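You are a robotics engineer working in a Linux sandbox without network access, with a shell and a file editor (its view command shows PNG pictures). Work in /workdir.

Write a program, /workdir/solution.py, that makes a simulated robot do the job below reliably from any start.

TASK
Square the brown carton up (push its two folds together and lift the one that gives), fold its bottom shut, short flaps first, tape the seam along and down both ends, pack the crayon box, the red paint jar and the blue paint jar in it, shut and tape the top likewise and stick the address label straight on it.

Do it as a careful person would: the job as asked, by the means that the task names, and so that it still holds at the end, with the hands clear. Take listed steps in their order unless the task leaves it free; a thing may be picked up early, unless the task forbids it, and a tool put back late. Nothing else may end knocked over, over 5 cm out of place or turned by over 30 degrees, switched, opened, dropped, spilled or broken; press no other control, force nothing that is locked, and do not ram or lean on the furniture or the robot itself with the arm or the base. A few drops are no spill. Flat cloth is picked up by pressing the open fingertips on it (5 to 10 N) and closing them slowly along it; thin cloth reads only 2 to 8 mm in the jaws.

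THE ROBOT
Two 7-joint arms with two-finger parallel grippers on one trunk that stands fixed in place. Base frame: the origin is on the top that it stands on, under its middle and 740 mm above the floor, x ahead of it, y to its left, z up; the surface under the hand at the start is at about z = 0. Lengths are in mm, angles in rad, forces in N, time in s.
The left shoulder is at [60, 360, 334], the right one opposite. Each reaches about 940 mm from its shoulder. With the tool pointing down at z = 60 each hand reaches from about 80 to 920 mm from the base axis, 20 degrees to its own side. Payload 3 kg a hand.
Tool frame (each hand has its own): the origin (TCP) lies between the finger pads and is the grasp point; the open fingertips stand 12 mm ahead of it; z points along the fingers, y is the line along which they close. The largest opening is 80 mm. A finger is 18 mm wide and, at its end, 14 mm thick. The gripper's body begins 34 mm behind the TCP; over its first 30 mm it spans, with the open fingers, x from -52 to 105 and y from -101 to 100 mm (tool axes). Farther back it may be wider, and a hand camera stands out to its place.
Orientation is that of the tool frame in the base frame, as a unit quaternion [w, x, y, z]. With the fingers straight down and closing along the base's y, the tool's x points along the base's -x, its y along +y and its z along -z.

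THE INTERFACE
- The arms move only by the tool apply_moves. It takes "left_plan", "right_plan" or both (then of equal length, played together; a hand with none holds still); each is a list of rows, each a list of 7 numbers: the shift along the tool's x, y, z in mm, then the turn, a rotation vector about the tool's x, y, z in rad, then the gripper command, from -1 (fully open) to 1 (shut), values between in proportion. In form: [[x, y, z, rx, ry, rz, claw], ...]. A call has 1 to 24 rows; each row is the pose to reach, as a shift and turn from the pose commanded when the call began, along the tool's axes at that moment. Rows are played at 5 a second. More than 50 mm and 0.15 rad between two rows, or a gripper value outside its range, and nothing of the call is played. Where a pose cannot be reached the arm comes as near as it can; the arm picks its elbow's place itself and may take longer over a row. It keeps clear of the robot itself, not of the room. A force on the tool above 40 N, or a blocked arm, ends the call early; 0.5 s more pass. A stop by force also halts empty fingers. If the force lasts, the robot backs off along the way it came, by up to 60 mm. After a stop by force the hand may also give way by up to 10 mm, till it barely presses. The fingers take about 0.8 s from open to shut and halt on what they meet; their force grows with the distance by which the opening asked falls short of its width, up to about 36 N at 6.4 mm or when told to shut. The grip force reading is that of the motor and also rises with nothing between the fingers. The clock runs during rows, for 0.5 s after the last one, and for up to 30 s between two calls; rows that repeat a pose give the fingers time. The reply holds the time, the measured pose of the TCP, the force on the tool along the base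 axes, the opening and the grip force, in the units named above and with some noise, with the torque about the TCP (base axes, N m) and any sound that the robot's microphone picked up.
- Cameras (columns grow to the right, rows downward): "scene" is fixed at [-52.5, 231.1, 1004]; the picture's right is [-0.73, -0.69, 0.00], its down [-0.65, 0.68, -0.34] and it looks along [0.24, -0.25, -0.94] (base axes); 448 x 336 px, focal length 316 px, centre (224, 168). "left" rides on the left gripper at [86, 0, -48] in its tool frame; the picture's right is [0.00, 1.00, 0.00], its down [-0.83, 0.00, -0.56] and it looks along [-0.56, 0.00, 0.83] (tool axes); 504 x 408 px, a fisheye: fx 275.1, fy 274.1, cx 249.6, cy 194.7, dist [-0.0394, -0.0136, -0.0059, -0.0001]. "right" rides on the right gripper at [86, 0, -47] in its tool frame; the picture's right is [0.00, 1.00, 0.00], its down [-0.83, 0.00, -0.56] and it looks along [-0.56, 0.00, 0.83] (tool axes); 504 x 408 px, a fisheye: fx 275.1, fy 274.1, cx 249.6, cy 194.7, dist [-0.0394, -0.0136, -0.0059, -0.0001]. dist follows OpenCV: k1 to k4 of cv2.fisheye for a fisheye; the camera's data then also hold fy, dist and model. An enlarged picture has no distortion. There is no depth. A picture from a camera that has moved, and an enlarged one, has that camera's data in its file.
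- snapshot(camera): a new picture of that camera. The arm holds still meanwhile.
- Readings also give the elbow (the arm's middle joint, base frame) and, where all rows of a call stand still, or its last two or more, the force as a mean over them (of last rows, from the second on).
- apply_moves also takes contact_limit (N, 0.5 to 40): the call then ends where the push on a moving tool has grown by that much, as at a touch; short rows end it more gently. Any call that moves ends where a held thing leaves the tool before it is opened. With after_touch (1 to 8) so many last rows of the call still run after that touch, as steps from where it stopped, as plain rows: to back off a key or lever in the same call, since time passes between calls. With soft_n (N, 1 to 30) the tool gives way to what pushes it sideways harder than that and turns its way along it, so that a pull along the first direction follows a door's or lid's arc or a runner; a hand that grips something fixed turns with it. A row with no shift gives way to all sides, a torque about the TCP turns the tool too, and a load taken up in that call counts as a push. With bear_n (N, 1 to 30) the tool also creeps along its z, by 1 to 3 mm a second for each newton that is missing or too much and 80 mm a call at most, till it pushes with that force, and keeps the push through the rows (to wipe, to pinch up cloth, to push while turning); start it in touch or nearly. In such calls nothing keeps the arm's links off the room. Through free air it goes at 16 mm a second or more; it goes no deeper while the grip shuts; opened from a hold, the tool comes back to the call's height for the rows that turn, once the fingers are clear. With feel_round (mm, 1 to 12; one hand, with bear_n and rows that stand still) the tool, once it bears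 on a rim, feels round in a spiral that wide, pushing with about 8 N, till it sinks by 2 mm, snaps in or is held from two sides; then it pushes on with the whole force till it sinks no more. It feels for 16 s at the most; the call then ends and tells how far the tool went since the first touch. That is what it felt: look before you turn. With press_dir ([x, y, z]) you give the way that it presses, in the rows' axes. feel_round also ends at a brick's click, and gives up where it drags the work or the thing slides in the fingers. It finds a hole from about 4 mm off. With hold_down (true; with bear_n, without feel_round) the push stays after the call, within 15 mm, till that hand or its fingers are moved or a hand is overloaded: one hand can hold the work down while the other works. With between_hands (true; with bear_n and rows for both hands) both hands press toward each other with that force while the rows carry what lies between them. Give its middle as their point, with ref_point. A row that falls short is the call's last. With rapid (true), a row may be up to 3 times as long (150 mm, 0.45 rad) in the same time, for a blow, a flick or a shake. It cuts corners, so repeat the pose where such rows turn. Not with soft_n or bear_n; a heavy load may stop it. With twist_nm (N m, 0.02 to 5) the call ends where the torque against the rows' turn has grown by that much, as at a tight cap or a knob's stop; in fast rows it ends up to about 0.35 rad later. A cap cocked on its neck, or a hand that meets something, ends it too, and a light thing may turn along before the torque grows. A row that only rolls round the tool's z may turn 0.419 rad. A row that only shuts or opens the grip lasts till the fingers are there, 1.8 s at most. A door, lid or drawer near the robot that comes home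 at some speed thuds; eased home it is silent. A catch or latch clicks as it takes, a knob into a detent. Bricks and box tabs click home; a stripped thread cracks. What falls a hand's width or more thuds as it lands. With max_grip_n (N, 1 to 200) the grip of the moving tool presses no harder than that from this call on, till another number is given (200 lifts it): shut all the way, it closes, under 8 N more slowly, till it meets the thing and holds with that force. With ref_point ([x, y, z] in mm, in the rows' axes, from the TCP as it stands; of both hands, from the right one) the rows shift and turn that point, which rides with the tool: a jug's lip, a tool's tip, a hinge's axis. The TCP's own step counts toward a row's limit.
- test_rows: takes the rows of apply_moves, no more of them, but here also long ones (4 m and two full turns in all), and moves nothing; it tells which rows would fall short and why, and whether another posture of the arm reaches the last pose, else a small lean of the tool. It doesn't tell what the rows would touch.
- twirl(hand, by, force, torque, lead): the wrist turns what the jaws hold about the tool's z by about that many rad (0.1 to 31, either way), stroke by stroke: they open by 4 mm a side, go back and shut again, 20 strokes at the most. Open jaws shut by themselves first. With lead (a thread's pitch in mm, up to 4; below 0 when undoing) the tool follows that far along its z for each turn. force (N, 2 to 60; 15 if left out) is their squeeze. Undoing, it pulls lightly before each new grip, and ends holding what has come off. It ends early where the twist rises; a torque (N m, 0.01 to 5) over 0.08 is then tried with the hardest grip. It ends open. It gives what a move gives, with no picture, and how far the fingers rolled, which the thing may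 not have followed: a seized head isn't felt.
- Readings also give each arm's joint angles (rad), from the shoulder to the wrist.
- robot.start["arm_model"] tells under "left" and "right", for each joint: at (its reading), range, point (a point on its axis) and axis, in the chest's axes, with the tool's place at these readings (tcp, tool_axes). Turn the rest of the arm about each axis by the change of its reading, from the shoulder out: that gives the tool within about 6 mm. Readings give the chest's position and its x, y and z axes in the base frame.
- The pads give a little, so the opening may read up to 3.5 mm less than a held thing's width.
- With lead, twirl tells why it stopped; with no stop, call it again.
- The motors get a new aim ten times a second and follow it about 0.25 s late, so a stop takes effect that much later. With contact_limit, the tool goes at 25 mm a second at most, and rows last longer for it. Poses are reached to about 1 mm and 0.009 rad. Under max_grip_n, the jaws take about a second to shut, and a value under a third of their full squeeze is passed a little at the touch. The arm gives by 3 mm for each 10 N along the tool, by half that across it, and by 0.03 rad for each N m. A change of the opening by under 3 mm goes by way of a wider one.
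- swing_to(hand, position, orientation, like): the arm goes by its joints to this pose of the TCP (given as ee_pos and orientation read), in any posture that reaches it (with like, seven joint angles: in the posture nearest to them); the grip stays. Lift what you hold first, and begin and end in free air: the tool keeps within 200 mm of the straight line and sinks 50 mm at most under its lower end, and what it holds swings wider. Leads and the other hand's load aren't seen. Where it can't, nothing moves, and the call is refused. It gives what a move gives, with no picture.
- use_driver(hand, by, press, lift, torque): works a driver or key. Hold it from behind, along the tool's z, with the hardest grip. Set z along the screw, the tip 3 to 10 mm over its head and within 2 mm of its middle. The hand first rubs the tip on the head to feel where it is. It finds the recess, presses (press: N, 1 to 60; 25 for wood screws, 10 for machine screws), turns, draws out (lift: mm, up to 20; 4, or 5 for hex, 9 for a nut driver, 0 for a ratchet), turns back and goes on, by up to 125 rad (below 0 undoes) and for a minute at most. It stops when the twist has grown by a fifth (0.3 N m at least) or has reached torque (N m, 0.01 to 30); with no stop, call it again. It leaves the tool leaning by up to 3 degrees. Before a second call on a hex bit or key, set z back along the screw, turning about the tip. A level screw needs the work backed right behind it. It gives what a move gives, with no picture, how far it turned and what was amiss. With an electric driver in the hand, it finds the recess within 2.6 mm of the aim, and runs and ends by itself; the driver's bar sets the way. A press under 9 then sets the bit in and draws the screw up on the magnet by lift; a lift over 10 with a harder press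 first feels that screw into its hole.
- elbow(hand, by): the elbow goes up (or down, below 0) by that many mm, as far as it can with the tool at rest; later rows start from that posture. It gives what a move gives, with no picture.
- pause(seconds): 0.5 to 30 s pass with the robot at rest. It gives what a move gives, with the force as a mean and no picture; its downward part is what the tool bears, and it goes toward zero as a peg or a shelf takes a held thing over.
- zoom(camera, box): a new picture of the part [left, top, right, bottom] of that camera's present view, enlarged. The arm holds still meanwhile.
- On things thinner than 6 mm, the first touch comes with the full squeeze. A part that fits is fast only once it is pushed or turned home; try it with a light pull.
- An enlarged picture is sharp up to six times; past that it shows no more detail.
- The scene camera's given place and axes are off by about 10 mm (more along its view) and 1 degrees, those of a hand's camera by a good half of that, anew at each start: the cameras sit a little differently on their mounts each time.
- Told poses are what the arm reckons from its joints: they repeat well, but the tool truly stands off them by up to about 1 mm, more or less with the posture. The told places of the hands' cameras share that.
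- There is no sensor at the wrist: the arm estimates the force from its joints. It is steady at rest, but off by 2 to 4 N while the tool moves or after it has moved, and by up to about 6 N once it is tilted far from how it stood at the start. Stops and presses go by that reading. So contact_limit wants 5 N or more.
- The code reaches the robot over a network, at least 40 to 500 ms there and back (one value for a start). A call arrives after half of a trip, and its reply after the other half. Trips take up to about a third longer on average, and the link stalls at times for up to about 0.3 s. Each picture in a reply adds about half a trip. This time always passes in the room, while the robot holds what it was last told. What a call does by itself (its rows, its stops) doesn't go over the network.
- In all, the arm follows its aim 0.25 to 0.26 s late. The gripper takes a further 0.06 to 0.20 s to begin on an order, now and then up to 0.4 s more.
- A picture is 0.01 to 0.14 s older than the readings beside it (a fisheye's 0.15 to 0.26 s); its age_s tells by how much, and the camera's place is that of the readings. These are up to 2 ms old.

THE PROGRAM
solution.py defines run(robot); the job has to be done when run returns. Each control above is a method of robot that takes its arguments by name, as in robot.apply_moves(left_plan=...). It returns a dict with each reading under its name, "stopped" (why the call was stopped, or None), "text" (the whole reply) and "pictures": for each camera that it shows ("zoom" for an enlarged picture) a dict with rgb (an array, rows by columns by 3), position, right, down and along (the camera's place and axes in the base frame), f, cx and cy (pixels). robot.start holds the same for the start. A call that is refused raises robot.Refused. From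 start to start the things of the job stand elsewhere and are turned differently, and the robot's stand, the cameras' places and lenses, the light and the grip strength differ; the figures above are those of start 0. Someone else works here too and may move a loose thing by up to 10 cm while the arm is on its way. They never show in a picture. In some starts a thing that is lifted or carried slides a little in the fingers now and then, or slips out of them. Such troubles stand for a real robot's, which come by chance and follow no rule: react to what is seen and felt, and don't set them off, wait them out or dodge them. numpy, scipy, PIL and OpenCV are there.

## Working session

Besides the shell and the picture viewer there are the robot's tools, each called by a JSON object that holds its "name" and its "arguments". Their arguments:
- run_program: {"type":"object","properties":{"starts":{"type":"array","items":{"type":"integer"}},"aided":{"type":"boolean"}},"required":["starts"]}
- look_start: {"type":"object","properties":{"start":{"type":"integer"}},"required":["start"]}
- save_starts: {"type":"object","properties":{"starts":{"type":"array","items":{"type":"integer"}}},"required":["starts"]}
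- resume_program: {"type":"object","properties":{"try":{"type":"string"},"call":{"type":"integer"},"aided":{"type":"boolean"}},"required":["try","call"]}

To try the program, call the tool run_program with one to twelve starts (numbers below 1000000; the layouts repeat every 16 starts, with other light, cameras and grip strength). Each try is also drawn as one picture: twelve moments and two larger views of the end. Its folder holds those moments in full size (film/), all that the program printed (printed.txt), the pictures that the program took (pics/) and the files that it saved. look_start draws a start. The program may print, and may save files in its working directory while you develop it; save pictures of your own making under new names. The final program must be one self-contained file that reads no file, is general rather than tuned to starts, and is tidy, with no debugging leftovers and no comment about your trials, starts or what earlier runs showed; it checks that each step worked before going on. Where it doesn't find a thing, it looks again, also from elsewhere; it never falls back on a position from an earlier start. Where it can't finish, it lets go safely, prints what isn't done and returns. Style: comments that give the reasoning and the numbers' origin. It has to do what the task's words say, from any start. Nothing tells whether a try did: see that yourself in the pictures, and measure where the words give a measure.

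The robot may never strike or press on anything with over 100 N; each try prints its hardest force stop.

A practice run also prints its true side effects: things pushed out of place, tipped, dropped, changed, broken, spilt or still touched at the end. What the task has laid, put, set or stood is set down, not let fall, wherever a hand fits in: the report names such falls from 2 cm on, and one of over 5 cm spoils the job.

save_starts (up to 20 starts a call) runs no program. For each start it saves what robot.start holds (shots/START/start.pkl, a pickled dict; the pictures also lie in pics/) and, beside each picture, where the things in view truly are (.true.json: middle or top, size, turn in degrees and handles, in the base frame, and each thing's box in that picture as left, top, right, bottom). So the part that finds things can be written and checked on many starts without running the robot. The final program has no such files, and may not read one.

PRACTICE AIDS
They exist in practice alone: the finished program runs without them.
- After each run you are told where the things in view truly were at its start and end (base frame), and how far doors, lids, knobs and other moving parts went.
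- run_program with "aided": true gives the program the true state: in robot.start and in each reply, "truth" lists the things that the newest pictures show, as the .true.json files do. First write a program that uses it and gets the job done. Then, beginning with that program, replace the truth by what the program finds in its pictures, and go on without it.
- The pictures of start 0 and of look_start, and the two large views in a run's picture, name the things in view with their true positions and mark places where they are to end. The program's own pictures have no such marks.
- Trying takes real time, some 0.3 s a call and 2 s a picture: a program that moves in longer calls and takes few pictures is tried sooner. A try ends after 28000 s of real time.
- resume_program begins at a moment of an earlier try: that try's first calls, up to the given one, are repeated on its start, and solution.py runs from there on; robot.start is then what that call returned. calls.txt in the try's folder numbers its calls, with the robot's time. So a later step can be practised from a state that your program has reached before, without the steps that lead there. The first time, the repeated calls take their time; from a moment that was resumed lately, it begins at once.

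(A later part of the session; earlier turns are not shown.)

```bash
cd /workdir && cat src/f_eyes.py src/i_job.py
```

```text
# ------------------------------------------------------------------ looking

# Places within each hand's easy reach, among which to choose one that is bare.
BARE = {"left": list(itertools.product((280, 380, 480), (20, 110, 200))), "right": [(440, -470), (410, -520)]}


def down(heading, lean=0.0):
    """Axes of a tool that points down, its camera toward the heading and its back leaning that way."""
    return turn(Z, heading) @ turn(Y, lean) @ axes(-Z, x=X)


class Eyes(Motion):
    """Finds things with the hand cameras. The scene camera is left aside: it is too coarse for
    this work, and the arms hide much from it."""

    def __init__(self, robot):
        super().__init__(robot)
        self.mount = {h: inv(self.arm[h].T) @ View(robot.start["pictures"][h]).told for h in OTHER}
        self.fix = {h: np.eye(4) for h in OTHER}

    def view(self, hand):
        picture = self.robot.snapshot(camera=hand)["pictures"][hand]
        palm = Block((-22, -101, -96), (22, 101, -29), self.arm[hand].T)
        return View(picture, self.fix[hand], self.frame + [arm.as_obstacle() for arm in self.arm.values()] + [palm])

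    def look(self, hand, eye, target, turns=range(0, 360, 45)):
        """A view of a point from a place, the picture's right toward any of `turns` (degrees);
        given as a list, which is empty if the camera can't get there."""
        cameras = [pose(eye, axes(vec(*target) - eye, x=level(a * DEG))) for a in turns]
        try:
            self.travel(hand, *[[T @ inv(self.mount[hand])] for T in cameras], least=15)
        except Failed:
            log("no look", hand, vec(*eye))  #DEV
            return []
        self.rest()     # pictures are older than the readings, so the arm must have come to rest
        return [self.view(hand)]

    def calibrate(self, hand, stations):
        """Learn how the hand's camera sits from views of the table; gives these views."""
        views = [view for eye, target, a in stations for view in self.look(hand, eye, target, [a])]
        if MOCK: return views  #DEV
        middle = np.mean([target for _, target, _ in stations], 0)
        points = grid(pose(middle), np.arange(-250, 300.0), np.arange(-300, 300.0))
        shown = {view: view.sees(points[::5, ::5]).repeat(5, 0).repeat(5, 1) for view in views}
        matches = [(a, b, *table_matches(a, b, points, shown[a], shown[b]))
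                   for a, b in itertools.combinations(views, 2)]
        self.fix[hand] = mount_error(matches, self.random)
        log("calibrated", hand, self.fix[hand][:3, 3], rotvec(self.fix[hand][:3, :3]) / DEG, [len(m[2]) for m in matches])  #DEV
        for view in views:
            view.T = view.told @ self.fix[hand]
        return views

    def others(self, thing):
        return [other for other in self.things if other is not thing]

    def match(self, thing, views, reach, spin):
        """The best pose for a thing within `reach` mm and `spin` degrees of its own, and its support."""
        spin *= DEG * (abs(thing.T[2, 2]) < 0.9 or isinstance(thing.marked[0], Block))      # else it is round
        if MOCK: views = []  #DEV
        return dev_spot(self, thing, views, reach, spin, *fit(thing, views, self.others(thing), reach, spin))  #DEV
        return fit(thing, views, self.others(thing), reach, spin)

    def spot(self, thing, views, *ranges, guesses=None):
        """Look for a thing in ever wider ranges (reach, spin) till it shows clearly, and update its
        pose. A chance likeness just where the thing was expected is rare, so that counts for more."""
        expected, found = thing.T, []
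        for guess, (reach, spin) in itertools.product(guesses or [expected], ranges):
            thing.T = guess
            T, support = self.match(thing, views, reach, spin)
            found.append((support * (4 / 3 if gap(T, expected)[0] < 12 else 1), T))
            if found[-1][0] > 0.9:
                break
        support, T = max(found, key=lambda f: f[0])
        thing.T = T if support >= thing.enough else expected
        return support >= thing.enough

    def search(self, thing, hands, reach=240, spin=90):
        """Look for a thing from one side after another. One that may have fallen can lie any way
        round and on top of another, which it takes two views to tell."""
        middle, views, loose = thing.middle(), [], isinstance(thing, Loose)
        for bearing, hand in itertools.product((150, 210, 90, 270, 0, 180), hands):
            eye = vec(*middle[:2], 330 + middle[2] / 2) + 130 * level(bearing * DEG)
            eye[0] = np.clip(eye[0], 260, 520)      # where the hands have room
            if self.arm[OTHER[hand]].as_obstacle().distance(eye) < 200:
                self.park(OTHER[hand])
            new = self.look(hand, eye, middle)
            views = views[-1:] + new
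            if new and len(views) > loose:
                if self.spot(thing, views, (reach, 180 if loose else spin), guesses=thing.guesses()):
                    return
        raise Failed(f"the {thing.name} was not found")

    def find(self, thing, hands=tuple(OTHER)):
        """Update a thing's pose; tells whether the hands could stay where they were for that."""
        views = [self.view(hand) for hand in hands]
        if self.spot(thing, views, (16, 6), (130, 45)):
            return True
        self.search(thing, hands)
        return False

    def approach(self, thing, paths, **how):
        """Bring one hand or both to the start of their work on a thing. paths(T) gives each hand's
        choice of paths for the thing at T. The thing may be moved while the arms are on their way,
        so it is looked at on arrival. Gives each hand's path, fitted to what was seen."""
        how.setdefault("skip", [thing])
        hidden = False      # whether it proved to be in its place, though it didn't show from there
        for _ in range(5):
            planned, choices = thing.T, paths(thing.T)
            if len(choices) == 2:
                chosen = self.travel_both(choices, **how)
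            else:
                chosen = {hand: self.travel(hand, *choices[hand], **how) for hand in choices}
            stayed = hidden or self.find(thing, list(chosen))
            off, askew = gap(planned, thing.T)
            if stayed and off < 12 and askew < 5 * DEG:
                return {hand: paths(thing.T)[hand][number] for hand, number in chosen.items()}
            hidden = not stayed and off < 12
        raise Failed(f"the {thing.name} was never where the hands came to it")

    def reach_for(self, thing, hand, paths, **how):
        return self.approach(thing, lambda T: {hand: paths(T)}, **how)[hand]

    # -------------------------------------------------------------- after a mishap

    def lower(self, hand):
        """Lower what the hand holds till it rests, let go, and draw the fingers away."""
        arm = self.arm[hand]
        self.touch(hand, -Z * arm.aim[2, 3])
        self.let_go(hand, min(arm.width + 24, 80), arm.T @ inv(arm.held_at))
        self.follow(**{hand: [arm.aim @ pose(-Z * 60)]}, speed=40)

    def set_down(self, hand, tilted=UPRIGHT):
        """Put down what the hand holds, with these axes and on bare table if it can get there."""
        arm = self.arm[hand]
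        place = max(BARE[hand], key=lambda p: min(thing.distance(vec(*p, 50)) for thing in self.things))
        for yaw in (-30, 0, -60, -100, 45, -140, 90, 135, 180):     # best first, for the tape gun
            G = arm.held.lying(turn(Z, yaw * DEG) @ tilted, (*place, 0)) @ arm.held_at
            try:
                self.travel(hand, [moved(G, Z * 70), moved(G, Z * 30)], least=5)
                break
            except Failed:
                if not arm.held:
                    raise
        self.lower(hand)

    def put_right(self, thing, hand):
        """Take a fallen thing as it lies and set it down on bare table, tipped toward its proper side."""
        rest = thing.rest()
        self.park(OTHER[hand])
        self.grip(hand, rest.width + 28)

        def paths(T):
            """To the grips at which the hand points down and stays off the thing and the table."""
            ends = [thing.lying(R, (0, 0, 0)) for R in (rest.turned, tilted)]
            for side, lean in itertools.product((1, -1), (-45, -30, -20, 0, 20, 30, 45)):
                G = pose(rest.pinch, turn(rest.across, lean * DEG) @ axes(-rest.turned[2], y=side * rest.across))
                centres = at(G, HAND_BALLS[:, :3])
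                room = [at(end, centres)[:, 2] for end in ends] + [thing.distance(at(thing.T, centres))]
                if (room > HAND_BALLS[:, 3]).all() and all((end @ G)[2, 2] < -0.35 for end in ends):
                    yield [T @ G @ pose(-Z * 90), T @ G]

        how, tilted = {"skip": [thing], "fingers": False, "least": -20}, rest.tilted
        if not self.choices(hand, paths(thing.T), **how):
            tilted = rest.turned        # first bring it within better reach
        log("put right", thing.name, [r is rest for r in thing.rests].index(True), tilted is rest.tilted)  #DEV
        path = self.reach_for(thing, hand, lambda T: list(paths(T)), **how)
        if thing.rest() is rest:
            self.move(hand, *path, speed=25, contact_limit=12)
            self.take(hand, thing, rest.width, np.insert(thing.rims()[::3], 3, 10, axis=1))
            self.follow(**{hand: [moved(path[-1], Z * 60)]}, speed=60)
            self.set_down(hand, tilted)
            self.search(thing, [hand], 120)

    def fetch(self, thing, hand, opening, paths, **how):
        """Like reach_for, for a thing that may have fallen so that it can't be taken as it lies."""
        for _ in range(4):
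            if thing.upright():
                with contextlib.suppress(Failed):
                    self.grip(hand, opening)
                    path = self.reach_for(thing, hand, paths, **how)
                    if thing.upright():
                        return path
            self.put_right(thing, hand)
        raise Failed(f"the {thing.name} would not lie so that it can be taken")

    def insist(self, action, *arguments, tries=6):
        """Repeat an action that fails. Each action begins from whatever state it finds."""
        for tries_left in reversed(range(tries)):
            try:
                if self.fallen:
                    self.search(*self.fallen)
                    self.fallen = None
                return action(*arguments)
            except Failed as why:
                log("FAILED", why, " > ".join(f.name for f in traceback.extract_tb(sys.exc_info()[2])[1:]))  #DEV
                if not tries_left:
                    self.fallen = None
                    raise
                print(f"Trying again, as {why}.")
                for hand in ("right", "left"):
                    self.rise(hand)


# ------------------------------------------------------------------ packing, the label, and the whole job

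# Where the cameras first look from, at what, and how they are turned. The views overlap and are
# turned differently, as calibrate needs.
STATIONS = {"left": [((380, 230, 360), (300, 150, 0), 90), ((330, 120, 420), (380, -40, 0), 200),
                     ((280, 20, 380), (240, 0, 0), 150), ((295, 210, 345), (150, 140, 0), 60)],
            "right": [((300, -250, 400), (180, -260, 0), 90), ((320, -430, 420), (380, -330, 0), 20),
                      ((330, -560, 380), (200, -500, 0), 120), ((380, -600, 380), (330, -560, 0), 170)]}
LEAFLET_ASIDE = flat_pose(515, -835, -90 * DEG)     # the table is bare at its far right
FLOOR = 8.0                                         # of the carton: two layers of card

# How an item is held and stowed. The hand is too long for the carton, so it goes in rolled toward
# one end and leaning over one side, and stands the item on its lower edge. The short flaps will
# sweep through both ends of the carton: the low box may lie there, the jars must keep to the middle.
#   width, height: the item's; pinch: where the fingertips come, in the item's frame;
#   turns: how the hand may stand to it; slot: its middle's pose in the carton just before it is let go.
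Stowage = collections.namedtuple("Stowage", "width height pinch turns slot")
BOX_STOWAGE = Stowage(52, 22, (0, 30, 9), (0, 180), pose((-35, 3, 36), turn(Y, 22 * DEG) @ turn(X, 10 * DEG)))
JAR_STOWAGES = [Stowage(48, 40, (0, 3, 23), range(0, 360, 45),
                        pose((15, 29 * side, 39.5), turn(Z, (90 - 61 * side) * DEG) @ turn(Y, -12 * side * DEG)))
                for side in (1, -1)]

LABEL_BALLS = np.array([(x, y, -2, 12) for x in (-35, 0, 35) for y in (-22, 0, 22)], float)
PINCH = -33.0       # the fingertips' x on the label: the less of its glue they touch, the better
# Ways of the pinched point, as x and z from the label's middle. When the label is laid, its free
# end meets the carton first; then it bends down flat as the hand sinks.
PEEL = [(-75, 60), (-55, 0), (PINCH, 0), (-31, 15), (-22, 40), (-5, 70), (20, 110)]
LAY = [(-10, 95), (-10, 62), (-20, 50), (-25.5, 40), (-29, 30), (-30.5, 24)]
WITHDRAW = [(-39, 30), (-65, 34), (-105, 70)]


def label_grip(swing):
    """The tool on the label: one finger above, one below, turned by `swing` degrees in its plane."""
    return placed(turn(Z, swing * DEG) @ axes(X, x=Y), (0, 0, TIP), PINCH * X)


def label_tilt(pitch, x=PINCH, z=0.0):
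    """The label tipped down by `pitch` degrees about its pinched point, with that point at x, z.
    The wrist can't point level, so the label is always held tipped."""
    return placed(turn(Y, pitch * DEG), PINCH * X, (x, 0, z))


class Job(TapeWork):

    def __init__(self, robot):
        super().__init__(robot)
        self.leaflet, self.board, self.label = leaflet(), goods_board(), label()
        self.feeder = Thing("label feeder", [], [FEEDER])
        self.items = dict(zip([crayon_box(), jar("red paint jar", RED), jar("blue paint jar", BLUE)],
                              [BOX_STOWAGE] + JAR_STOWAGES))
        self.leaflet_home = None

    def survey(self):
        """Calibrate both hand cameras and find everything, each thing in its part of the table.
        Till then the arms stay above the height of whatever may stand there."""
        self.things = []
        self.unseen = [Block((430, -450, 0), (722, 110, 275)), Block((-100, -700, 0), (722, 400, 130))]
        self.follow(**{h: [moved(arm.aim, Z * max(0, 350 - arm.aim[2, 3]))] for h, arm in self.arm.items()})
        views = {hand: self.calibrate(hand, STATIONS[hand]) for hand in ("right", "left")}

        def locate(thing, hands, x, y, z, yaw, reach, spin):
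            thing.T = flat_pose(x, y, yaw * DEG, z)
            if not self.spot(thing, [view for hand in hands for view in views[hand]], (reach, spin)):
                self.search(thing, hands, reach + 60, min(spin + 30, 90))
            self.things.append(thing)

        locate(self.leaflet, ["right", "left"], 510, -165, 0, -90, 150, 30)
        locate(self.carton, ["right", "left"], 150, -200, 0, -90, 180, 50)
        locate(self.gun, ["right"], 170, -540, 0, 10, 160, 60)
        locate(self.label, ["left"], 30, 160, 75, 0, 110, 50)
        for item in self.items:
            locate(item, ["left"], 310, 120, BOARD_TOP, 0, 230, 90)
        locate(self.board, ["left"], *np.mean([item.T[:2, 3] for item in self.items], 0), 0, 0, 80, 90)
        self.feeder.T = self.label.T
        self.things.append(self.feeder)
        self.unseen = []
        self.park("left")

    # -------------------------------------------------------------- the leaflet

    def move_leaflet(self, goal):
        """Pinch the leaflet's upper edge and carry it just above the table. On its way in, the hand
        first stops in front of that edge, to see the face."""
        def way_in(camera):
            edge, R = LEAFLET_FACE @ pose((0, 1, 293)), turn(Y, -35 * camera * DEG) @ axes(-Z, x=camera * X)
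            return [edge @ pose(R=turn(X, a * DEG) @ R) @ pose(-Z * d) for a, d in ((45, 110), (12, 45), (0, 0))]

        def lifting(T, way):
            return [T @ P for P in way] + [moved(T @ way[-1], Z * 4)]

        def paths(T):
            return [lifting(T, way_in(camera)) + lifting(goal, way_in(camera))[::-1] for camera in (1, -1)]

        self.grip("right", 50)
        path = self.reach_for(self.leaflet, "right", paths, least=-8)
        if self.leaflet_home is None:
            self.leaflet_home = self.leaflet.T
        self.move("right", *path[1:3], speed=90)
        self.take("right", self.leaflet, 3.5)
        self.follow(right=path[3:-2])
        short = self.arm["right"].aim @ inv(path[-3])       # of the goal, if the arm was stopped
        self.let_go("right", 50, short @ goal)
        self.move("right", *[short @ P for P in path[-2:]])
        self.find(self.leaflet, ["right"])
        off, askew = gap(self.leaflet.T, goal)
        if off > 25 or askew > 12 * DEG:
            raise Failed("the leaflet did not stay where it was put")

    def return_leaflet(self):
        self.park("left")
        self.move_leaflet(self.leaflet_home)

    def clear_place(self):
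        """Take the carton toward the robot, off the leaflet's place and off its way there."""
        lane = [leaflet(T) for T in densify([LEAFLET_ASIDE, self.leaflet_home], 60, 1)]
        self.things += lane
        places = [min((flat_pose(x, y, a * DEG) for x in range(340, 229, -10)), key=lambda T: self.crowding([T]))
                  for y in (-130, -160, -100, -190, -70) for a in (100, 115)]
        del self.things[-len(lane):]
        outline = self.carton.rims()
        places = [T for T in places if all(passing.distance(at(T, outline)).min() > 10 for passing in lane)]
        self.carry(self.best_place(places, self.carton.marked, lambda T: [(self.carton.T, T)]))

    # -------------------------------------------------------------- packing

    def at_carton(self, thing):
        """Whether the thing lies in or on the carton."""
        return (np.abs(at(inv(self.carton.T), thing.T[:3, 3])[:2]) < (HALF_LONG - 20, HALF_WIDE - 20)).all()

    def pack(self, item):
        how = self.items[item]
        grip = placed(turn(X, 22 * DEG) @ axes(-Z, x=Y), (0, 0, TIP), how.pinch)
        balls = np.array([(0, y, 26, 26) for y in (-how.pinch[1], how.pinch[1])], float)

        def stowing(T):
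            end = T @ how.slot @ pose(-Z * how.height / 2) @ grip
            return [[moved(end, Z * 150), moved(end, Z * 60), end]]

        def picking(T):
            """An item may have fallen next to the carton, so the hand keeps off that as well as it can."""
            grips = [T @ pose(R=turn(Z, a * DEG)) @ grip for a in how.turns]
            room = [(self.carton.distance(at(G, HAND_BALLS[:, :3])) - HAND_BALLS[:, 3]).min() for G in grips]
            return [[moved(G, Z * 90), G, moved(G, Z * 70)] + stowing(self.carton.T)[0]
                    for G, spare in zip(grips, room) if spare > min(0, max(room) - 15)]

        if self.arm["left"].held:
            self.travel("left", *stowing(self.carton.T), skip=[self.carton], least=-8)
        elif not self.at_carton(item):
            path = self.fetch(item, "left", 72, picking, skip=[item, self.board, self.carton], least=-3)
            self.move("left", *path[:2], speed=80)
            self.take("left", item, how.width, balls)
            self.move("left", path[2], speed=100)
            self.move("left", moved(between(path[2], path[3], 0.4), Z * 0.6 * (path[3] - path[2])[2, 3]), path[3])
        if self.arm["left"].held:
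            if not self.find(self.carton, ["left"]):
                self.travel("left", *stowing(self.carton.T), skip=[self.carton], least=-8)
            dev_held(self, "left")  #DEV
            above, inside, end = stowing(self.carton.T)[0]
            self.move("left", above, inside)
            self.touch("left", -Z * 66, speed=20)
            resting = self.carton.T @ how.slot
            self.let_go("left", how.width + 8, flat_pose(*resting[:2, 3], yaw_of(resting), FLOOR))
            self.move("left", self.arm["left"].aim @ pose(-Z * 15), above, speed=80)   # out from under a lid's rim
            self.find(item, ["left"])
        log("item at", at(inv(self.carton.T), item.T[:3, 3]))  #DEV
        if not self.at_carton(item):
            raise Failed(f"the {item.name} is not in the carton")
        self.things.remove(item)

    # -------------------------------------------------------------- the label

    def label_place(self):
        """On the long flap nearer to the robot, along the seam."""
        return self.top() @ flat_pose(0, HALF_WIDE / 2, np.pi)

    def over_label(self, x, z, y=0):
        """The right tool, with the edge of its fingertips at this point of the label's place."""
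        return self.label_place() @ placed(down(0, 25 * DEG), (9, 0, TIP), (x, y, z))

    def peel_label(self):
        """Pinch the end that overhangs the feeder, and draw it up and over."""
        holds = list(itertools.product((38, 44), (25, 10, -10)))

        def paths(T):
            return [[T @ label_tilt(pitch, *p) @ label_grip(swing) for p in PEEL] for pitch, swing in holds]

        self.grip("left", 24)
        self.park("right")
        path = self.reach_for(self.label, "left", paths, skip=[self.label, self.feeder])
        grip = label_grip(holds[np.argmin([gap(other[0], path[0])[1] for other in paths(self.label.T)])][1])
        self.move("left", *path[:3], speed=50)
        self.follow(left=[(moved(path[2], Z * 3), 0)], speed=5, dwell=5)    # the end bends up in the jaws
        for T in path[3:]:      # a call for each, since the robot may stop as the label settles in the jaws
            self.follow(left=[T], speed=40)
        log("take label", self.arm["left"].width, self.match(self.label, [self.view("left")], 16, 6)[1])  #DEV
        if MOCK: self.arm["left"].width = 0.3  #DEV
        if self.arm["left"].width < 0.15 and self.spot(self.label, [self.view("left")], (16, 6)):
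            raise Failed("the label stayed on the feeder")
        self.hold("left", self.label, grip, LABEL_BALLS)

    def lay_label(self):
        """The left hand lays the label down, and lets go while the right one holds it there."""
        arm = self.arm["left"]

        def poses(steps):
            return [self.label_place() @ label_tilt(45, *p) @ arm.held_at for p in steps]

        self.travel("left", poses([(-60, 130)] + LAY), load=NO_LOAD, least=-5, fingers=False)
        self.grip("right", 80)
        self.reach_for(self.carton, "right", lambda T: [[self.over_label(*p) for p in ((105, 170), (30, 30), (30, 0))]],
                       least=-5)
        self.move("left", *poses(LAY[:1]))
        # The right camera faces the label, and sees whether it has turned in the jaws.
        view, hanging = self.view("right"), label()
        view.robot, hanging.T = [], arm.T @ inv(arm.held_at) @ label_tilt(4)    # it droops that much
        seen, support = fit(hanging, [view], [], 10, 15 * DEG, hanging.T[:3, :3])
        log("hanging", support, (inv(hanging.T) @ seen)[:3, 3], yaw_of(inv(hanging.T) @ seen) / DEG); dev_dump("hang", (hanging, view, seen))  #DEV
        if support > 0.4:
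            arm.held_at = about(PINCH * X, Z, -yaw_of(inv(hanging.T) @ seen)) @ arm.held_at
        for T in poses(LAY):
            self.follow(left=[T], speed=30)
        self.move("right", (self.over_label(90, 80), 24), self.over_label(30, 30), self.over_label(30, 6), speed=80)
        self.follow(right=[self.over_label(30, -3)], speed=20)
        self.let_go("left", 12, self.label_place())
        self.things.remove(self.label)
        self.move("left", *poses(WITHDRAW[:2]), speed=20)
        self.move("left", *poses(WITHDRAW[2:]))
        self.move("right", self.over_label(30, 15))

    def place_label(self):
        if self.at_carton(self.label):
            return
        if not self.arm["left"].held:
            self.peel_label()
        self.lay_label()

    def press_label(self):
        """Press the label on all over, and see that it lies straight."""
        self.park("left")
        self.grip("right", 24)
        for x in (38, 12, -14, -40):
            self.move("right", *[self.over_label(x, z, y) for y in (-8, 8) for z in (8, 2, -3, 8)], speed=50)
        self.move("right", (self.over_label(50, 80), 80))
        if not self.spot(self.label, [self.view("right")], (30, 20)):
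            raise Failed("the label is not seen on the carton")
        log("label", gap(self.label.T, self.label_place())[0], gap(self.label.T, self.label_place())[1] / DEG)  #DEV
        if gap(self.label.T, self.label_place())[1] > 6 * DEG:
            raise Failed("the label sticks askew")

    # -------------------------------------------------------------- the order of the work

    def stages(self):
        """What there is to do, as steps of a name, an action and its arguments. Within a stage, each
        step needs the ones before it; the later stages need only the first."""
        return [[("find the things", self.survey),
                 ("move the leaflet aside", self.move_leaflet, LEAFLET_ASIDE),
                 ("square the carton", self.square),
                 ("stand it bottom up", self.stand_bottom_up),
                 ("fold the bottom shut", self.shut_flaps, 156, 3),
                 ("tape the bottom", self.tape),
                 ("turn the carton over", self.turn_over),
                 ("spread the top flaps", self.spread_flaps),
                 *[(f"pack the {item.name}", self.pack, item) for item in self.items],
                 ("fold the top shut", self.shut_flaps, 160, 15),
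                 ("bring the carton to the taping place", self.bring_to_taping),
                 ("tape the top", self.tape)],
                [("put the tape gun back", self.return_gun)],
                [("lay the label on", self.place_label),
                 ("press the label on", self.press_label)],
                [("take the carton off the leaflet's place", self.clear_place),
                 ("put the leaflet back", self.return_leaflet)]]

    def steps(self): return [step for stage in self.stages() for step in stage]  #DEV
    def work(self, steps):
        """Do the steps in turn till one fails for good; gives those that are left undone."""
        for number, (name, *action) in enumerate(steps):
            try:
                dev_step(self, name)  #DEV
                self.insist(*action)
            except Exception as why:    # whatever it is, the hands must still let go safely
                if not isinstance(why, Failed): log("CRASH", traceback.format_exc()[-700:])  #DEV
                print(f"Could not {name}: {why}.")
                self.clear_hands()
                return steps[number:]
        return []

    def clear_hands(self):
        for hand, arm in self.arm.items():
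            with contextlib.suppress(Failed):
                if arm.held:
                    self.set_down(hand)
            with contextlib.suppress(Failed):
                self.rise(hand)
                self.park(hand)


def run(robot):
    job = Job(robot)
    sealing, *finishing = job.stages()
    undone = job.work(sealing)
    sealed = not undone
    for steps in finishing:
        undone += job.work(steps) if sealed else steps
    job.clear_hands()
    if undone:
        print(f"Not done: {'; '.join(step[0] for step in undone)}.")
    else:
        print("The carton is packed, taped and labelled.")
```

```bash
cd /workdir && cat src/h_tape.py src/e_things.py; cat t/full.py t/x6.py t/x4.py; cat m.sh
```

```text
# ------------------------------------------------------------------ taping

GUN_GRIP = pose((-42, -19, 31), turn(Y, -30 * DEG) @ axes(-Z, x=X))     # next to the gun's centre of mass
GUN_BALLS = np.array([(x, -19, 29, r) for x, r in ((-142, 29), (-110, 20), (-80, 18))]
                     + [(*(vec(*HUB, 28) + 30 * level(k * np.pi / 3)), 34) for k in range(6)]
                     + [(105, -30, 28, 28), (137, -45, 15, 19), (137, -45, 40, 19)])
SLID_BALLS = np.vstack([GUN_BALLS + (x, 0, 0, x / 10) for x in (0, 55, 110)])   # anywhere along the handle
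GUN_ASIDE = flat_pose(250, -550, 10 * DEG)      # within easy reach, out of the carton's way

# The roller's way: along the seam and above the top (mm), and how far the gun's nose points down
# (degrees). Tape sticks only where the roller, 11 mm in radius, presses with some 6 N, so the way
# runs as far inside the carton as the arm gives at that force: 6.5 mm on the walls, 3.5 on the
# top. It rounds the corners in the air, where the roller would catch. The gun turns as it goes, so
# that only the roller touches; turned back at the end, its blade meets the wall and cuts.
TO_NEAR_WALL = [(-170, -20, 50), (-120, -34, 50)]
NEAR_WALL = [(-108, -34, 50), (-108, -3, 50)]
NEAR_CORNER = [(-112, 8, 50), (-109, 16, 55), (-99, 17, 72)]
TOP_BEGIN = [(-93, 8, 76), (-68, 8, 85), (-40, 8, 88)]
TOP_REST = [(0, 7, 120), (60, 6, 130), (98, 6, 130), (110, 8, 130), (118, 6, 142), (120, -8, 155)]
FAR_WALL = [(108, -8, 155), (108, -42, 155)]
CUT = [(109, -42, 140), (110, -42, 134), (112, -42, 130), (113, -42, 127), (114, -42, 124), (115, -42, 120)]
AWAY = [(135, -38, 130), (150, -35, 134)]


def closing_path(camera):
    """From the middle of the top: the open hand comes down astride the two long flaps, which stand
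    half open, and shuts as it sinks, so that each finger stays 60 mm from its flap's crease."""
    R = turn(Y, 15 * DEG) @ axes(-Z, x=camera * X)
    path = []
    for a in vec(45, 55, 65, 75, 85, 90) * DEG:
        inward, up = 60 * np.sin(a) - 4 * np.cos(a), 60 * np.cos(a) + 4 * np.sin(a) - 2
        path.append((placed(R, (9 * camera, 0, TIP), (60, 0, up)), 2 * (70 - inward)))
    first, (last, shut) = path[0][0], path[-1]
    return [(moved(first, Z * 90), 80), (first, 80)] + path + [(moved(last, -Z * 6), shut)]


class TapeWork(CartonWork):
    """Tapes the carton's upper seam: the right hand leads the gun, the left holds the carton."""

    def __init__(self, robot):
        super().__init__(robot)
        self.gun, self.gun_home, self.hub_at_grasp = tape_gun(), None, None
        self.tape_heard = None      # of a strip that is laid but not yet looked at

    def top(self, T=None):
        return (self.carton.T if T is None else T) @ pose(Z * (self.carton.height + SHUT))

    def within_reach(self, T):
        """The pose beside T at which the gun can be held. The middle of the hand, which reaches
        101 mm to either side, must stay 208 mm from the axis of the arm's foot."""
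        def shortfall(U):
            return max(0, 208 - norm((at(U @ GUN_GRIP, -65 * Z) - self.arm["right"].chain.shoulder)[:2]))
        return min((T @ pose(Y * side * d) for d in range(0, 25, 4) for side in (-1, 1)), key=shortfall)

    def gun_paths(self, T):
        """Near the arm's foot the hand has to come in from farther out."""
        G = self.within_reach(T) @ GUN_GRIP
        return [[moved(G, (*d, 100)), moved(G, Z * 45), G] for d in ((60, -60), (100, -30), (30, -100), (0, 0))]

    def hub_in_hand(self):
        """How far the held gun's hub is seen off its place; infinite if it is nowhere near."""
        arm, view = self.arm["right"], self.view("right")
        view.robot = []
        hub = Thing("hub", [RED], [Post(HUB, 36, 53.9, 54.1)], T=arm.T @ inv(GUN_GRIP))
        for plane in ([0, 1, 2], [2, 0, 1]):        # across the view, then along the jaws
            hub.T, support = fit(hub, [view], [], 10, 0, hub.T[:3, plane])
        log("hub", support, (GUN_GRIP @ inv(arm.T) @ hub.T)[:3, 3]); dev_held(self, "right")  #DEV
        if MOCK: return np.zeros(3)  #DEV
        return (GUN_GRIP @ inv(arm.T) @ hub.T)[:3, 3] if support > 0.25 else np.full(3, np.inf)

    def gun_slide(self):
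        return norm(self.hub_in_hand() - self.hub_at_grasp)

    def take_gun(self):
        """If the gun lies too near the arm's foot, the inner finger draws it out as the jaws shut."""
        path = self.fetch(self.gun, "right", 80, self.gun_paths, least=-8, fingers=False)
        if self.gun_home is None:
            self.gun_home = self.gun.T
        self.move("right", *path[1:], speed=70)
        self.follow(right=[(path[-1], opening) for opening in np.linspace(80, HANDLE, 10)])
        self.gun.T = path[-1] @ inv(GUN_GRIP)
        self.take("right", self.gun, HANDLE, GUN_BALLS)
        self.hub_at_grasp = self.hub_in_hand()
        if norm(self.hub_at_grasp) > 6:
            self.let_go("right", 46, self.gun.T)
            raise Failed("the tape gun does not sit right in the jaws")
        self.move("right", *path[1::-1], speed=70)

    def put_gun(self, place):
        if not self.arm["right"].held:
            self.take_gun()
        elif self.gun_slide() > 10:
            self.arm["right"].load = carried(SLID_BALLS, GUN_GRIP)
        paths = self.gun_paths(moved(place, Z * 1.5))       # the gun sags by that much in the grip
        path = paths[self.travel("right", *paths, least=-8, fingers=False, load=NO_LOAD)]
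        if not self.follow(right=path[1:2], speed=70):
            self.follow(right=path[2:], speed=40, contact_limit=15)
        self.let_go("right", 46, self.within_reach(place))
        self.move("right", *path[1::-1])
        self.find(self.gun, ["right"])

    def return_gun(self):
        self.put_gun(self.gun_home)
        off, askew = gap(self.gun.T, self.gun_home)
        if off > 36 or askew > 15 * DEG:
            raise Failed("the tape gun does not lie where it was found")

    def lay_tape(self):
        """Lay one strip; tells whether it was heard to unroll on the near wall, the top and the far wall."""
        arm, roller = self.arm["right"], at(inv(GUN_GRIP), ROLLER)

        def poses(way, offset=(0, 0, 0)):
            return [self.top() @ placed(turn(Y, a * DEG) @ axes(Y, x=X), ROLLER, vec(s, 0, z) + offset) @ GUN_GRIP
                    for s, z, a in way]

        def check_grip(slack):
            if self.gun_slide() > slack:
                self.follow(right=[arm.aim @ inv(GUN_GRIP) @ pose(-X * 60) @ GUN_GRIP], speed=50)
                raise Failed("the tape gun slid in the fingers")

        def press(way, inward, depth):
            """Begin a way, and give the offset to it at which the arm gives by `depth`. A weak grip
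            gives as well: the handle pries the jaws open, by 1 mm for some 5 mm at the roller."""
            offset = np.zeros(3)
            for _ in range(3):
                self.move("right", *poses(way[:1], offset), speed=30)
                give = (at(arm.aim, roller) - at(arm.T, roller)) @ self.carton.T[:3, :3] @ inward
                missing = depth - give - 5 * max(0, arm.width - unloaded)
                log("press", way[0], offset, missing, arm.force @ self.carton.T[:3, :3], arm.width)  #DEV
                if MOCK: return offset  #DEV
                if abs(missing) < 1.4:
                    break
                offset = offset + inward * np.clip(0.8 * missing, -4, 2.5)
            return offset

        def roll(way, offset):
            self.heard = []
            self.move("right", *poses(way, offset), speed=40)
            check_grip(12)
            log("rolled", way[-1], at(inv(self.top()) @ arm.T, roller), arm.force @ self.carton.T[:3, :3], self.heard)  #DEV
            if MOCK: return True  #DEV
            return "rip" in self.heard

        def closing(T):
            return [[(self.top(T) @ P, opening) for P, opening in closing_path(camera)] for camera in (1, -1)]

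        def at_edge(lean):
            edge = self.top() @ placed(down(-np.pi / 2, lean * DEG), (9, 0, TIP), (55, -65, 0))
            return [moved(edge, Z * 30), moved(edge, -Z * 7.5)]     # 17 N, or the gun turns the carton

        first, second = TO_NEAR_WALL + NEAR_WALL + NEAR_CORNER + TOP_BEGIN, TOP_REST + FAR_WALL + CUT + AWAY
        beside = {"skip": [self.carton], "other": False, "least": -6}
        self.park("left")
        if arm.held:
            self.put_gun(GUN_ASIDE)     # to take it anew after a mishap
        self.take_gun()
        self.grip("left", 80)
        self.travel("right", poses(first + second), **beside)
        holding = self.reach_for(self.carton, "left", closing, extra=[self.swept("right", poses(first))], **beside)
        self.move("left", *holding[:2], speed=90)
        self.move("left", *holding[2:], speed=40)
        log("holding", self.arm["left"].force)  #DEV
        unloaded = arm.width
        for P in poses(TO_NEAR_WALL):
            self.move("right", P, speed=70)
            check_grip(5)
        sound = [roll(NEAR_WALL + NEAR_CORNER, press(NEAR_WALL, X, 6.5))]
        offset = press(TOP_BEGIN, -Z, 3.5)
        if not roll(TOP_BEGIN, offset):
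            raise Failed("the tape did not unroll")
        # This much tape holds the flaps, so the left hand can clear the seam and hold the top's edge.
        self.carton.reshape(long=90)
        edges = [at_edge(lean) for lean in (40, 37, 33)]
        beside.update(extra=[self.swept("right", poses(second))], least=-40)    # a begun strip must be ended
        ways = self.choices("left", edges, **beside)
        holding = edges[ways[0].number if ways else -1]
        self.move("left", moved(self.arm["left"].aim, Z * 30), (holding[0], 70))
        self.travel("left", holding, **beside)
        self.move("left", holding[1], speed=30)
        log("holding", self.arm["left"].force)  #DEV
        sound.append(roll(TOP_REST, offset))
        offset = press(FAR_WALL, -X, 6.5)
        sound.append(roll(FAR_WALL, offset))
        self.heard = []
        for P in poses(CUT, offset):
            if "snap" not in self.heard:
                self.move("right", P, speed=30)
        self.move("right", *poses(AWAY), speed=70)
        self.move("left", holding[0])
        self.park("left")
        log("sound", sound)  #DEV
        return sound

    def tape_shows(self):
        """Whether orange tape is seen on the near wall, all along the top and on the far wall: each
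        hand looks at its own end, and compares the middle of the seam with the bare card beside it."""
        views = [view for hand, end in END.items()
                 for view in self.look(hand, at(self.top(), (end * 230, 30, 190)), at(self.top(), (end * 70, 0, 0)))]
        if len(views) < 2 or not self.spot(self.carton, views, (30, 12), (130, 45)):
            return [False] * 3

        def taped(view, T, along):
            tint = view.colour(grid(T, along, vec(-48, -42, -12, 0, 12, 42, 48)), view.logarithms()) @ ORANGE
            log("tape", 1, (tint[2:5].mean(0) - np.median(tint[[0, 1, 5, 6]], 0)).round(1).tolist())  #DEV
            if MOCK: return True  #DEV
            return np.mean(tint[2:5].mean(0) - np.median(tint[[0, 1, 5, 6]], 0) > 0.25) > 0.8

        ends = list(zip(views, END.values()))
        far, near = (taped(view, self.top() @ pose(end * HALF_LONG * X, turn(Y, np.pi / 2)), np.arange(8, 37, 4))
                     for view, end in ends)
        return [near, all(taped(view, self.top(), end * np.arange(0, 97, 4)) for view, end in ends), far]

    def tape(self):
        """Glare can hide tape from the camera, and a short stretch may unroll without a sound, so
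        each stretch has to be either seen or heard."""
        self.tape_heard = self.tape_heard or self.lay_tape()
        self.put_gun(GUN_ASIDE)
        heard, self.tape_heard = self.tape_heard, None
        if not np.logical_or(heard, self.tape_shows()).all():
            raise Failed("the tape did not stick all along the seam")

# ------------------------------------------------------------------ the things of the job
# Their sizes were measured in pictures. A tint weighs the logarithms of red, green and blue;
# with weights that sum to 0, shadows and wood grain drop out, and as only its step across an
# outline counts, so does a colour cast. Each is divided by about half of that step.

BROWN = vec(1, -0.6, -0.4) / 0.07
ORANGE = vec(1, 0, -1) / 0.3
RED = vec(1, -1.5, 0.5) / 0.3
BLUE = vec(-1, 0, 1) / 0.5
YELLOW = vec(-0.5, 1.5, -1) / 0.35
WHITE = vec(-1, 0, 1) / 0.15
BRIGHT = vec(0, 0, 1) / 0.3
# Card in a glare is no browner than the table, only redder; against its own inside it differs in light.
CARD = [BROWN, 6 * RED, 0.7 * BRIGHT, -0.7 * BRIGHT]

HALF_LONG, HALF_WIDE, FLAP = 104.0, 74.0, 71.0      # the carton outside, and a flap's length
HINGE = {"short": vec(102, 0, 44), "long": vec(72, 0, 48)}      # from the middle of the walls
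SHUT, ON_FLAPS = 50.0, 119.0        # from there to a shut end, and to the tips of open flaps
BOARD_TOP = 6.0
HUB, ROLLER = vec(37, 8), vec(141.5, -50.5, 28)     # the middles of the tape gun's roll and roller
HANDLE = 22.0                                       # the width of its handle in the jaws
LEAFLET_FACE = pose((0, -96.5, 0), turn(X, -29.3 * DEG))


class Carton(Thing):
    """Its frame lies on the table under its middle, x along the long walls. Its shape is told by
    quarters:     by how many quarter turns about x the end that is being worked on is off upright;
    walls:        the angle between the walls, which hinge at their inner faces (200 by 140 mm);
    short, long:  the angles of that end's flaps, in degrees from open (0) toward shut (90);
    lower:        the same for the flaps of the other end."""

    def __init__(self, **shape):
        super().__init__("carton", CARD, [], enough=0.65)
        self.shape = {"quarters": 0, "walls": 90, "short": 0, "long": 0, "lower": 0}
        self.reshape(**shape)

    def reshape(self, **changes):
        self.shape = shape = {**self.shape, **changes}
        across = 70 * level(shape["walls"] * DEG)
        self.height = across[1] + 4 if shape["quarters"] else SHUT if shape["lower"] else ON_FLAPS
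        middle = pose(Z * self.height, turn(X, shape["quarters"] * np.pi / 2))
        walls = (("short", 70, flat_pose(100, 0, (shape["walls"] - 90) * DEG)),
                 ("long", 100, flat_pose(*across[:2], np.pi / 2)))
        self.marked = []
        for (kind, half, wall), side in itertools.product(walls, (0, np.pi)):
            sheet, up = middle @ flat_pose(0, 0, side) @ wall @ pose(2 * X), HINGE[kind][2]
            self.marked.append(Block((-2, -half, -up), (2, half, up), sheet))
            for end, angle in ((np.pi, shape["lower"]), (0, shape[kind])):
                flap = sheet @ pose(R=turn(X, end)) @ pose(Z * up, turn(Y, -angle * DEG))
                self.marked.append(Block((-2, 2 - half, 0), (2, half - 2, FLAP), flap))

    def variant(self, **changes):
        other = copy.copy(self)
        other.reshape(**changes)
        return other


def leaflet(T=None):
    """A sheet that leans back (toward y) on two fins."""
    return Thing("leaflet", [WHITE], [Block((-210, 0, 0), (210, 1.5, 304), LEAFLET_FACE)],
                 [Block((-185, -30, 0), (185, 0, 210), pose((0, 96, 0), turn(X, 26 * DEG)))], T)


# One way for a thing to lie, and how it is put right from there. turned: its axes; pinch, across,
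# width: where the jaws take it, along which of its axes, and how wide it is there; tilted: its axes
# as it is set down again, past the angle from which it tips toward its proper side.
Rest = collections.namedtuple("Rest", "turned pinch across width tilted")
UPRIGHT = np.eye(3)
ITEM_LEVELS = (4, 27, 105)      # on the table, the board or the carton's floor; on the box; on a flap


class Loose(Thing):
    """A thing that may slip out of the fingers, and land in any of its rests at any of the levels."""

    def __init__(self, name, tints, marked, plain, rests, levels, enough):
        super().__init__(name, tints, marked, plain, enough=enough)
        self.rests, self.levels = rests, levels

    def rest(self):
        return max(self.rests, key=lambda rest: rest.turned[2] @ self.T[2, :3])

    def upright(self):
        return self.rest().turned is UPRIGHT

    def guesses(self):
        return [self.lying(rest.turned, (*self.middle()[:2], z)) for z in self.levels for rest in self.rests]


def tape_gun():
    """Lying on its side plate, x toward its nose; the handle and the roll's hub are red. It can also
    stand on its roll and nose, on its roll and handle, or on its back. With the plate upward, it
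    needs two quarter turns."""
    nose, tail, back = (turn(Y, a * DEG) @ turn(X, b * DEG) for a, b in ((48, -90), (-22, -90), (-7, 90)))
    rests = [Rest(UPRIGHT, (-42, -19, 31), Y, HANDLE, UPRIGHT),
             Rest(nose, (-58, -19, 27), Z, 35, turn(X, 40 * DEG) @ nose),
             Rest(turn(X, 180 * DEG), (-52, -19, 23), Y, HANDLE, nose),
             Rest(tail, (-58, -19, 27), Z, 35, turn(X, 40 * DEG) @ tail),
             Rest(back, (37, 48, 29), Z, 50, turn(X, -40 * DEG) @ back)]
    return Loose("tape gun", [[RED], [RED], [ORANGE]],
                 [Block((-153.5, -30, 13), (-25, -8, 40)), Post(HUB, 37, 53.5, 54.5), Post(HUB, 54, 5, 53)],
                 [Block((-39, -35, 0), (80, 25, 3)), Post(ROLLER, 14, 0, 51),
                  Block((-85, -8, 0), (0, 14, 51), flat_pose(*ROLLER[:2], -48 * DEG))], rests, [0], 0.5)


def label():
    """x runs from the end that is pinched to the other."""
    return Thing("label", [BRIGHT], [Block((-45, -31, -0.3), (45, 31, 0.3))])


FEEDER = Block((-21, -58, -75), (93, 58, -1))       # under the label, which overhangs it by 24 mm


def goods_board():
    return Thing("goods board", [BROWN], [Block((-85, -80, 0), (85, 80, BOARD_TOP))])


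def crayon_box():
    """Nothing else is yellow, and in the dark of the carton only some of its edges show."""
    rests = [Rest(UPRIGHT, (0, 0, 21), X, 52, UPRIGHT),
             Rest(turn(Y, 90 * DEG), (-18, 0, 11), Z, 22, turn(Y, 55 * DEG)),
             Rest(turn(X, 90 * DEG), (0, 30, 11), X, 52, turn(X, 25 * DEG))]
    return Loose("crayon box", [YELLOW], [Block((-26, -47.5, 0), (26, 47.5, 22))], [], rests, ITEM_LEVELS, 0.4)


def jar(name, tint):
    """Lid and paint have the same tint, but the paint shows only dimly through the glass."""
    rests = [Rest(UPRIGHT, (0, 0, 34), X, 48, UPRIGHT),
             Rest(turn(X, 90 * DEG), (0, 0, 19), X, 45.5, turn(X, 22 * DEG)),
             Rest(turn(X, 180 * DEG), (0, 0, 16), X, 45.5, turn(X, 112 * DEG))]
    return Loose(name, [tint], [Post((0, 0), 24, 31, 40)], [Post((0, 0), 22, 0, 28)], rests, ITEM_LEVELS, 0.6)


_run = run
def run(robot):
    try: _run(Spy(robot)); log('DONE')
    except Exception: log('CRASH', traceback.format_exc()[-900:]); raise
def run(robot): dev_run(robot, 0, 3)
def run(robot):
    rng = np.random.default_rng(int(robot.start['left_ee_pos'][0] * 10)); st = dict(count=0, plan=[int(rng.integers(1, 4)), int(rng.integers(3, 6)), int(rng.integers(6, 10))])
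    class Fault(Spy):
        def __getattr__(s, n):
            g = Spy.__getattr__(s, n)
            def h(**k):
                r = g(**k)
                if n == 'swing_to' and k['hand'] == 'right' and job.arm['right'].held is job.gun and 'put_right' not in [f.name for f in traceback.extract_stack()]:
                    st['count'] += 1
                    if st['plan'] and st['count'] >= st['plan'][0]:
                        log('INJECT', st['plan'].pop(0), r['right_ee_pos']); st['count'] = 0
                        r = s.apply_moves(right_plan=[[0, 0, 0, 0, 0, 0, -1]] * 8 + [[0, 0, 0, 0, 0, 0, 1]] * 7)
                return r
            return h
    job = Job(Fault(robot))
    try:
        log('UNDONE', [s[0] for s in job.work(job.steps()[:6] + [job.steps()[14]])]); job.clear_hands()
    except Exception: log('CRASH', traceback.format_exc()[-900:])
#!/bin/bash
# m.sh starts... : mock, show only warnings
printf '%s\n' "$@" | OMP_NUM_THREADS=1 xargs -P2 -I{} sh -c "python3 mock.py {} > v/mock{}.txt 2>&1"
for s in "$@"; do echo "== $s"; grep -e choices -e " place " -e FAILED -e CRASH -e Error -e DONE -e 'no look' -e STEP v/mock$s.txt | awk '/STEP/{st=$3;next}{$1="s" st; print}' | sed -E 's/choices (left|right) [0-9]+ /\1 /' | uniq | cut -c1-120 | tr '\n' ';'; echo; done
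```

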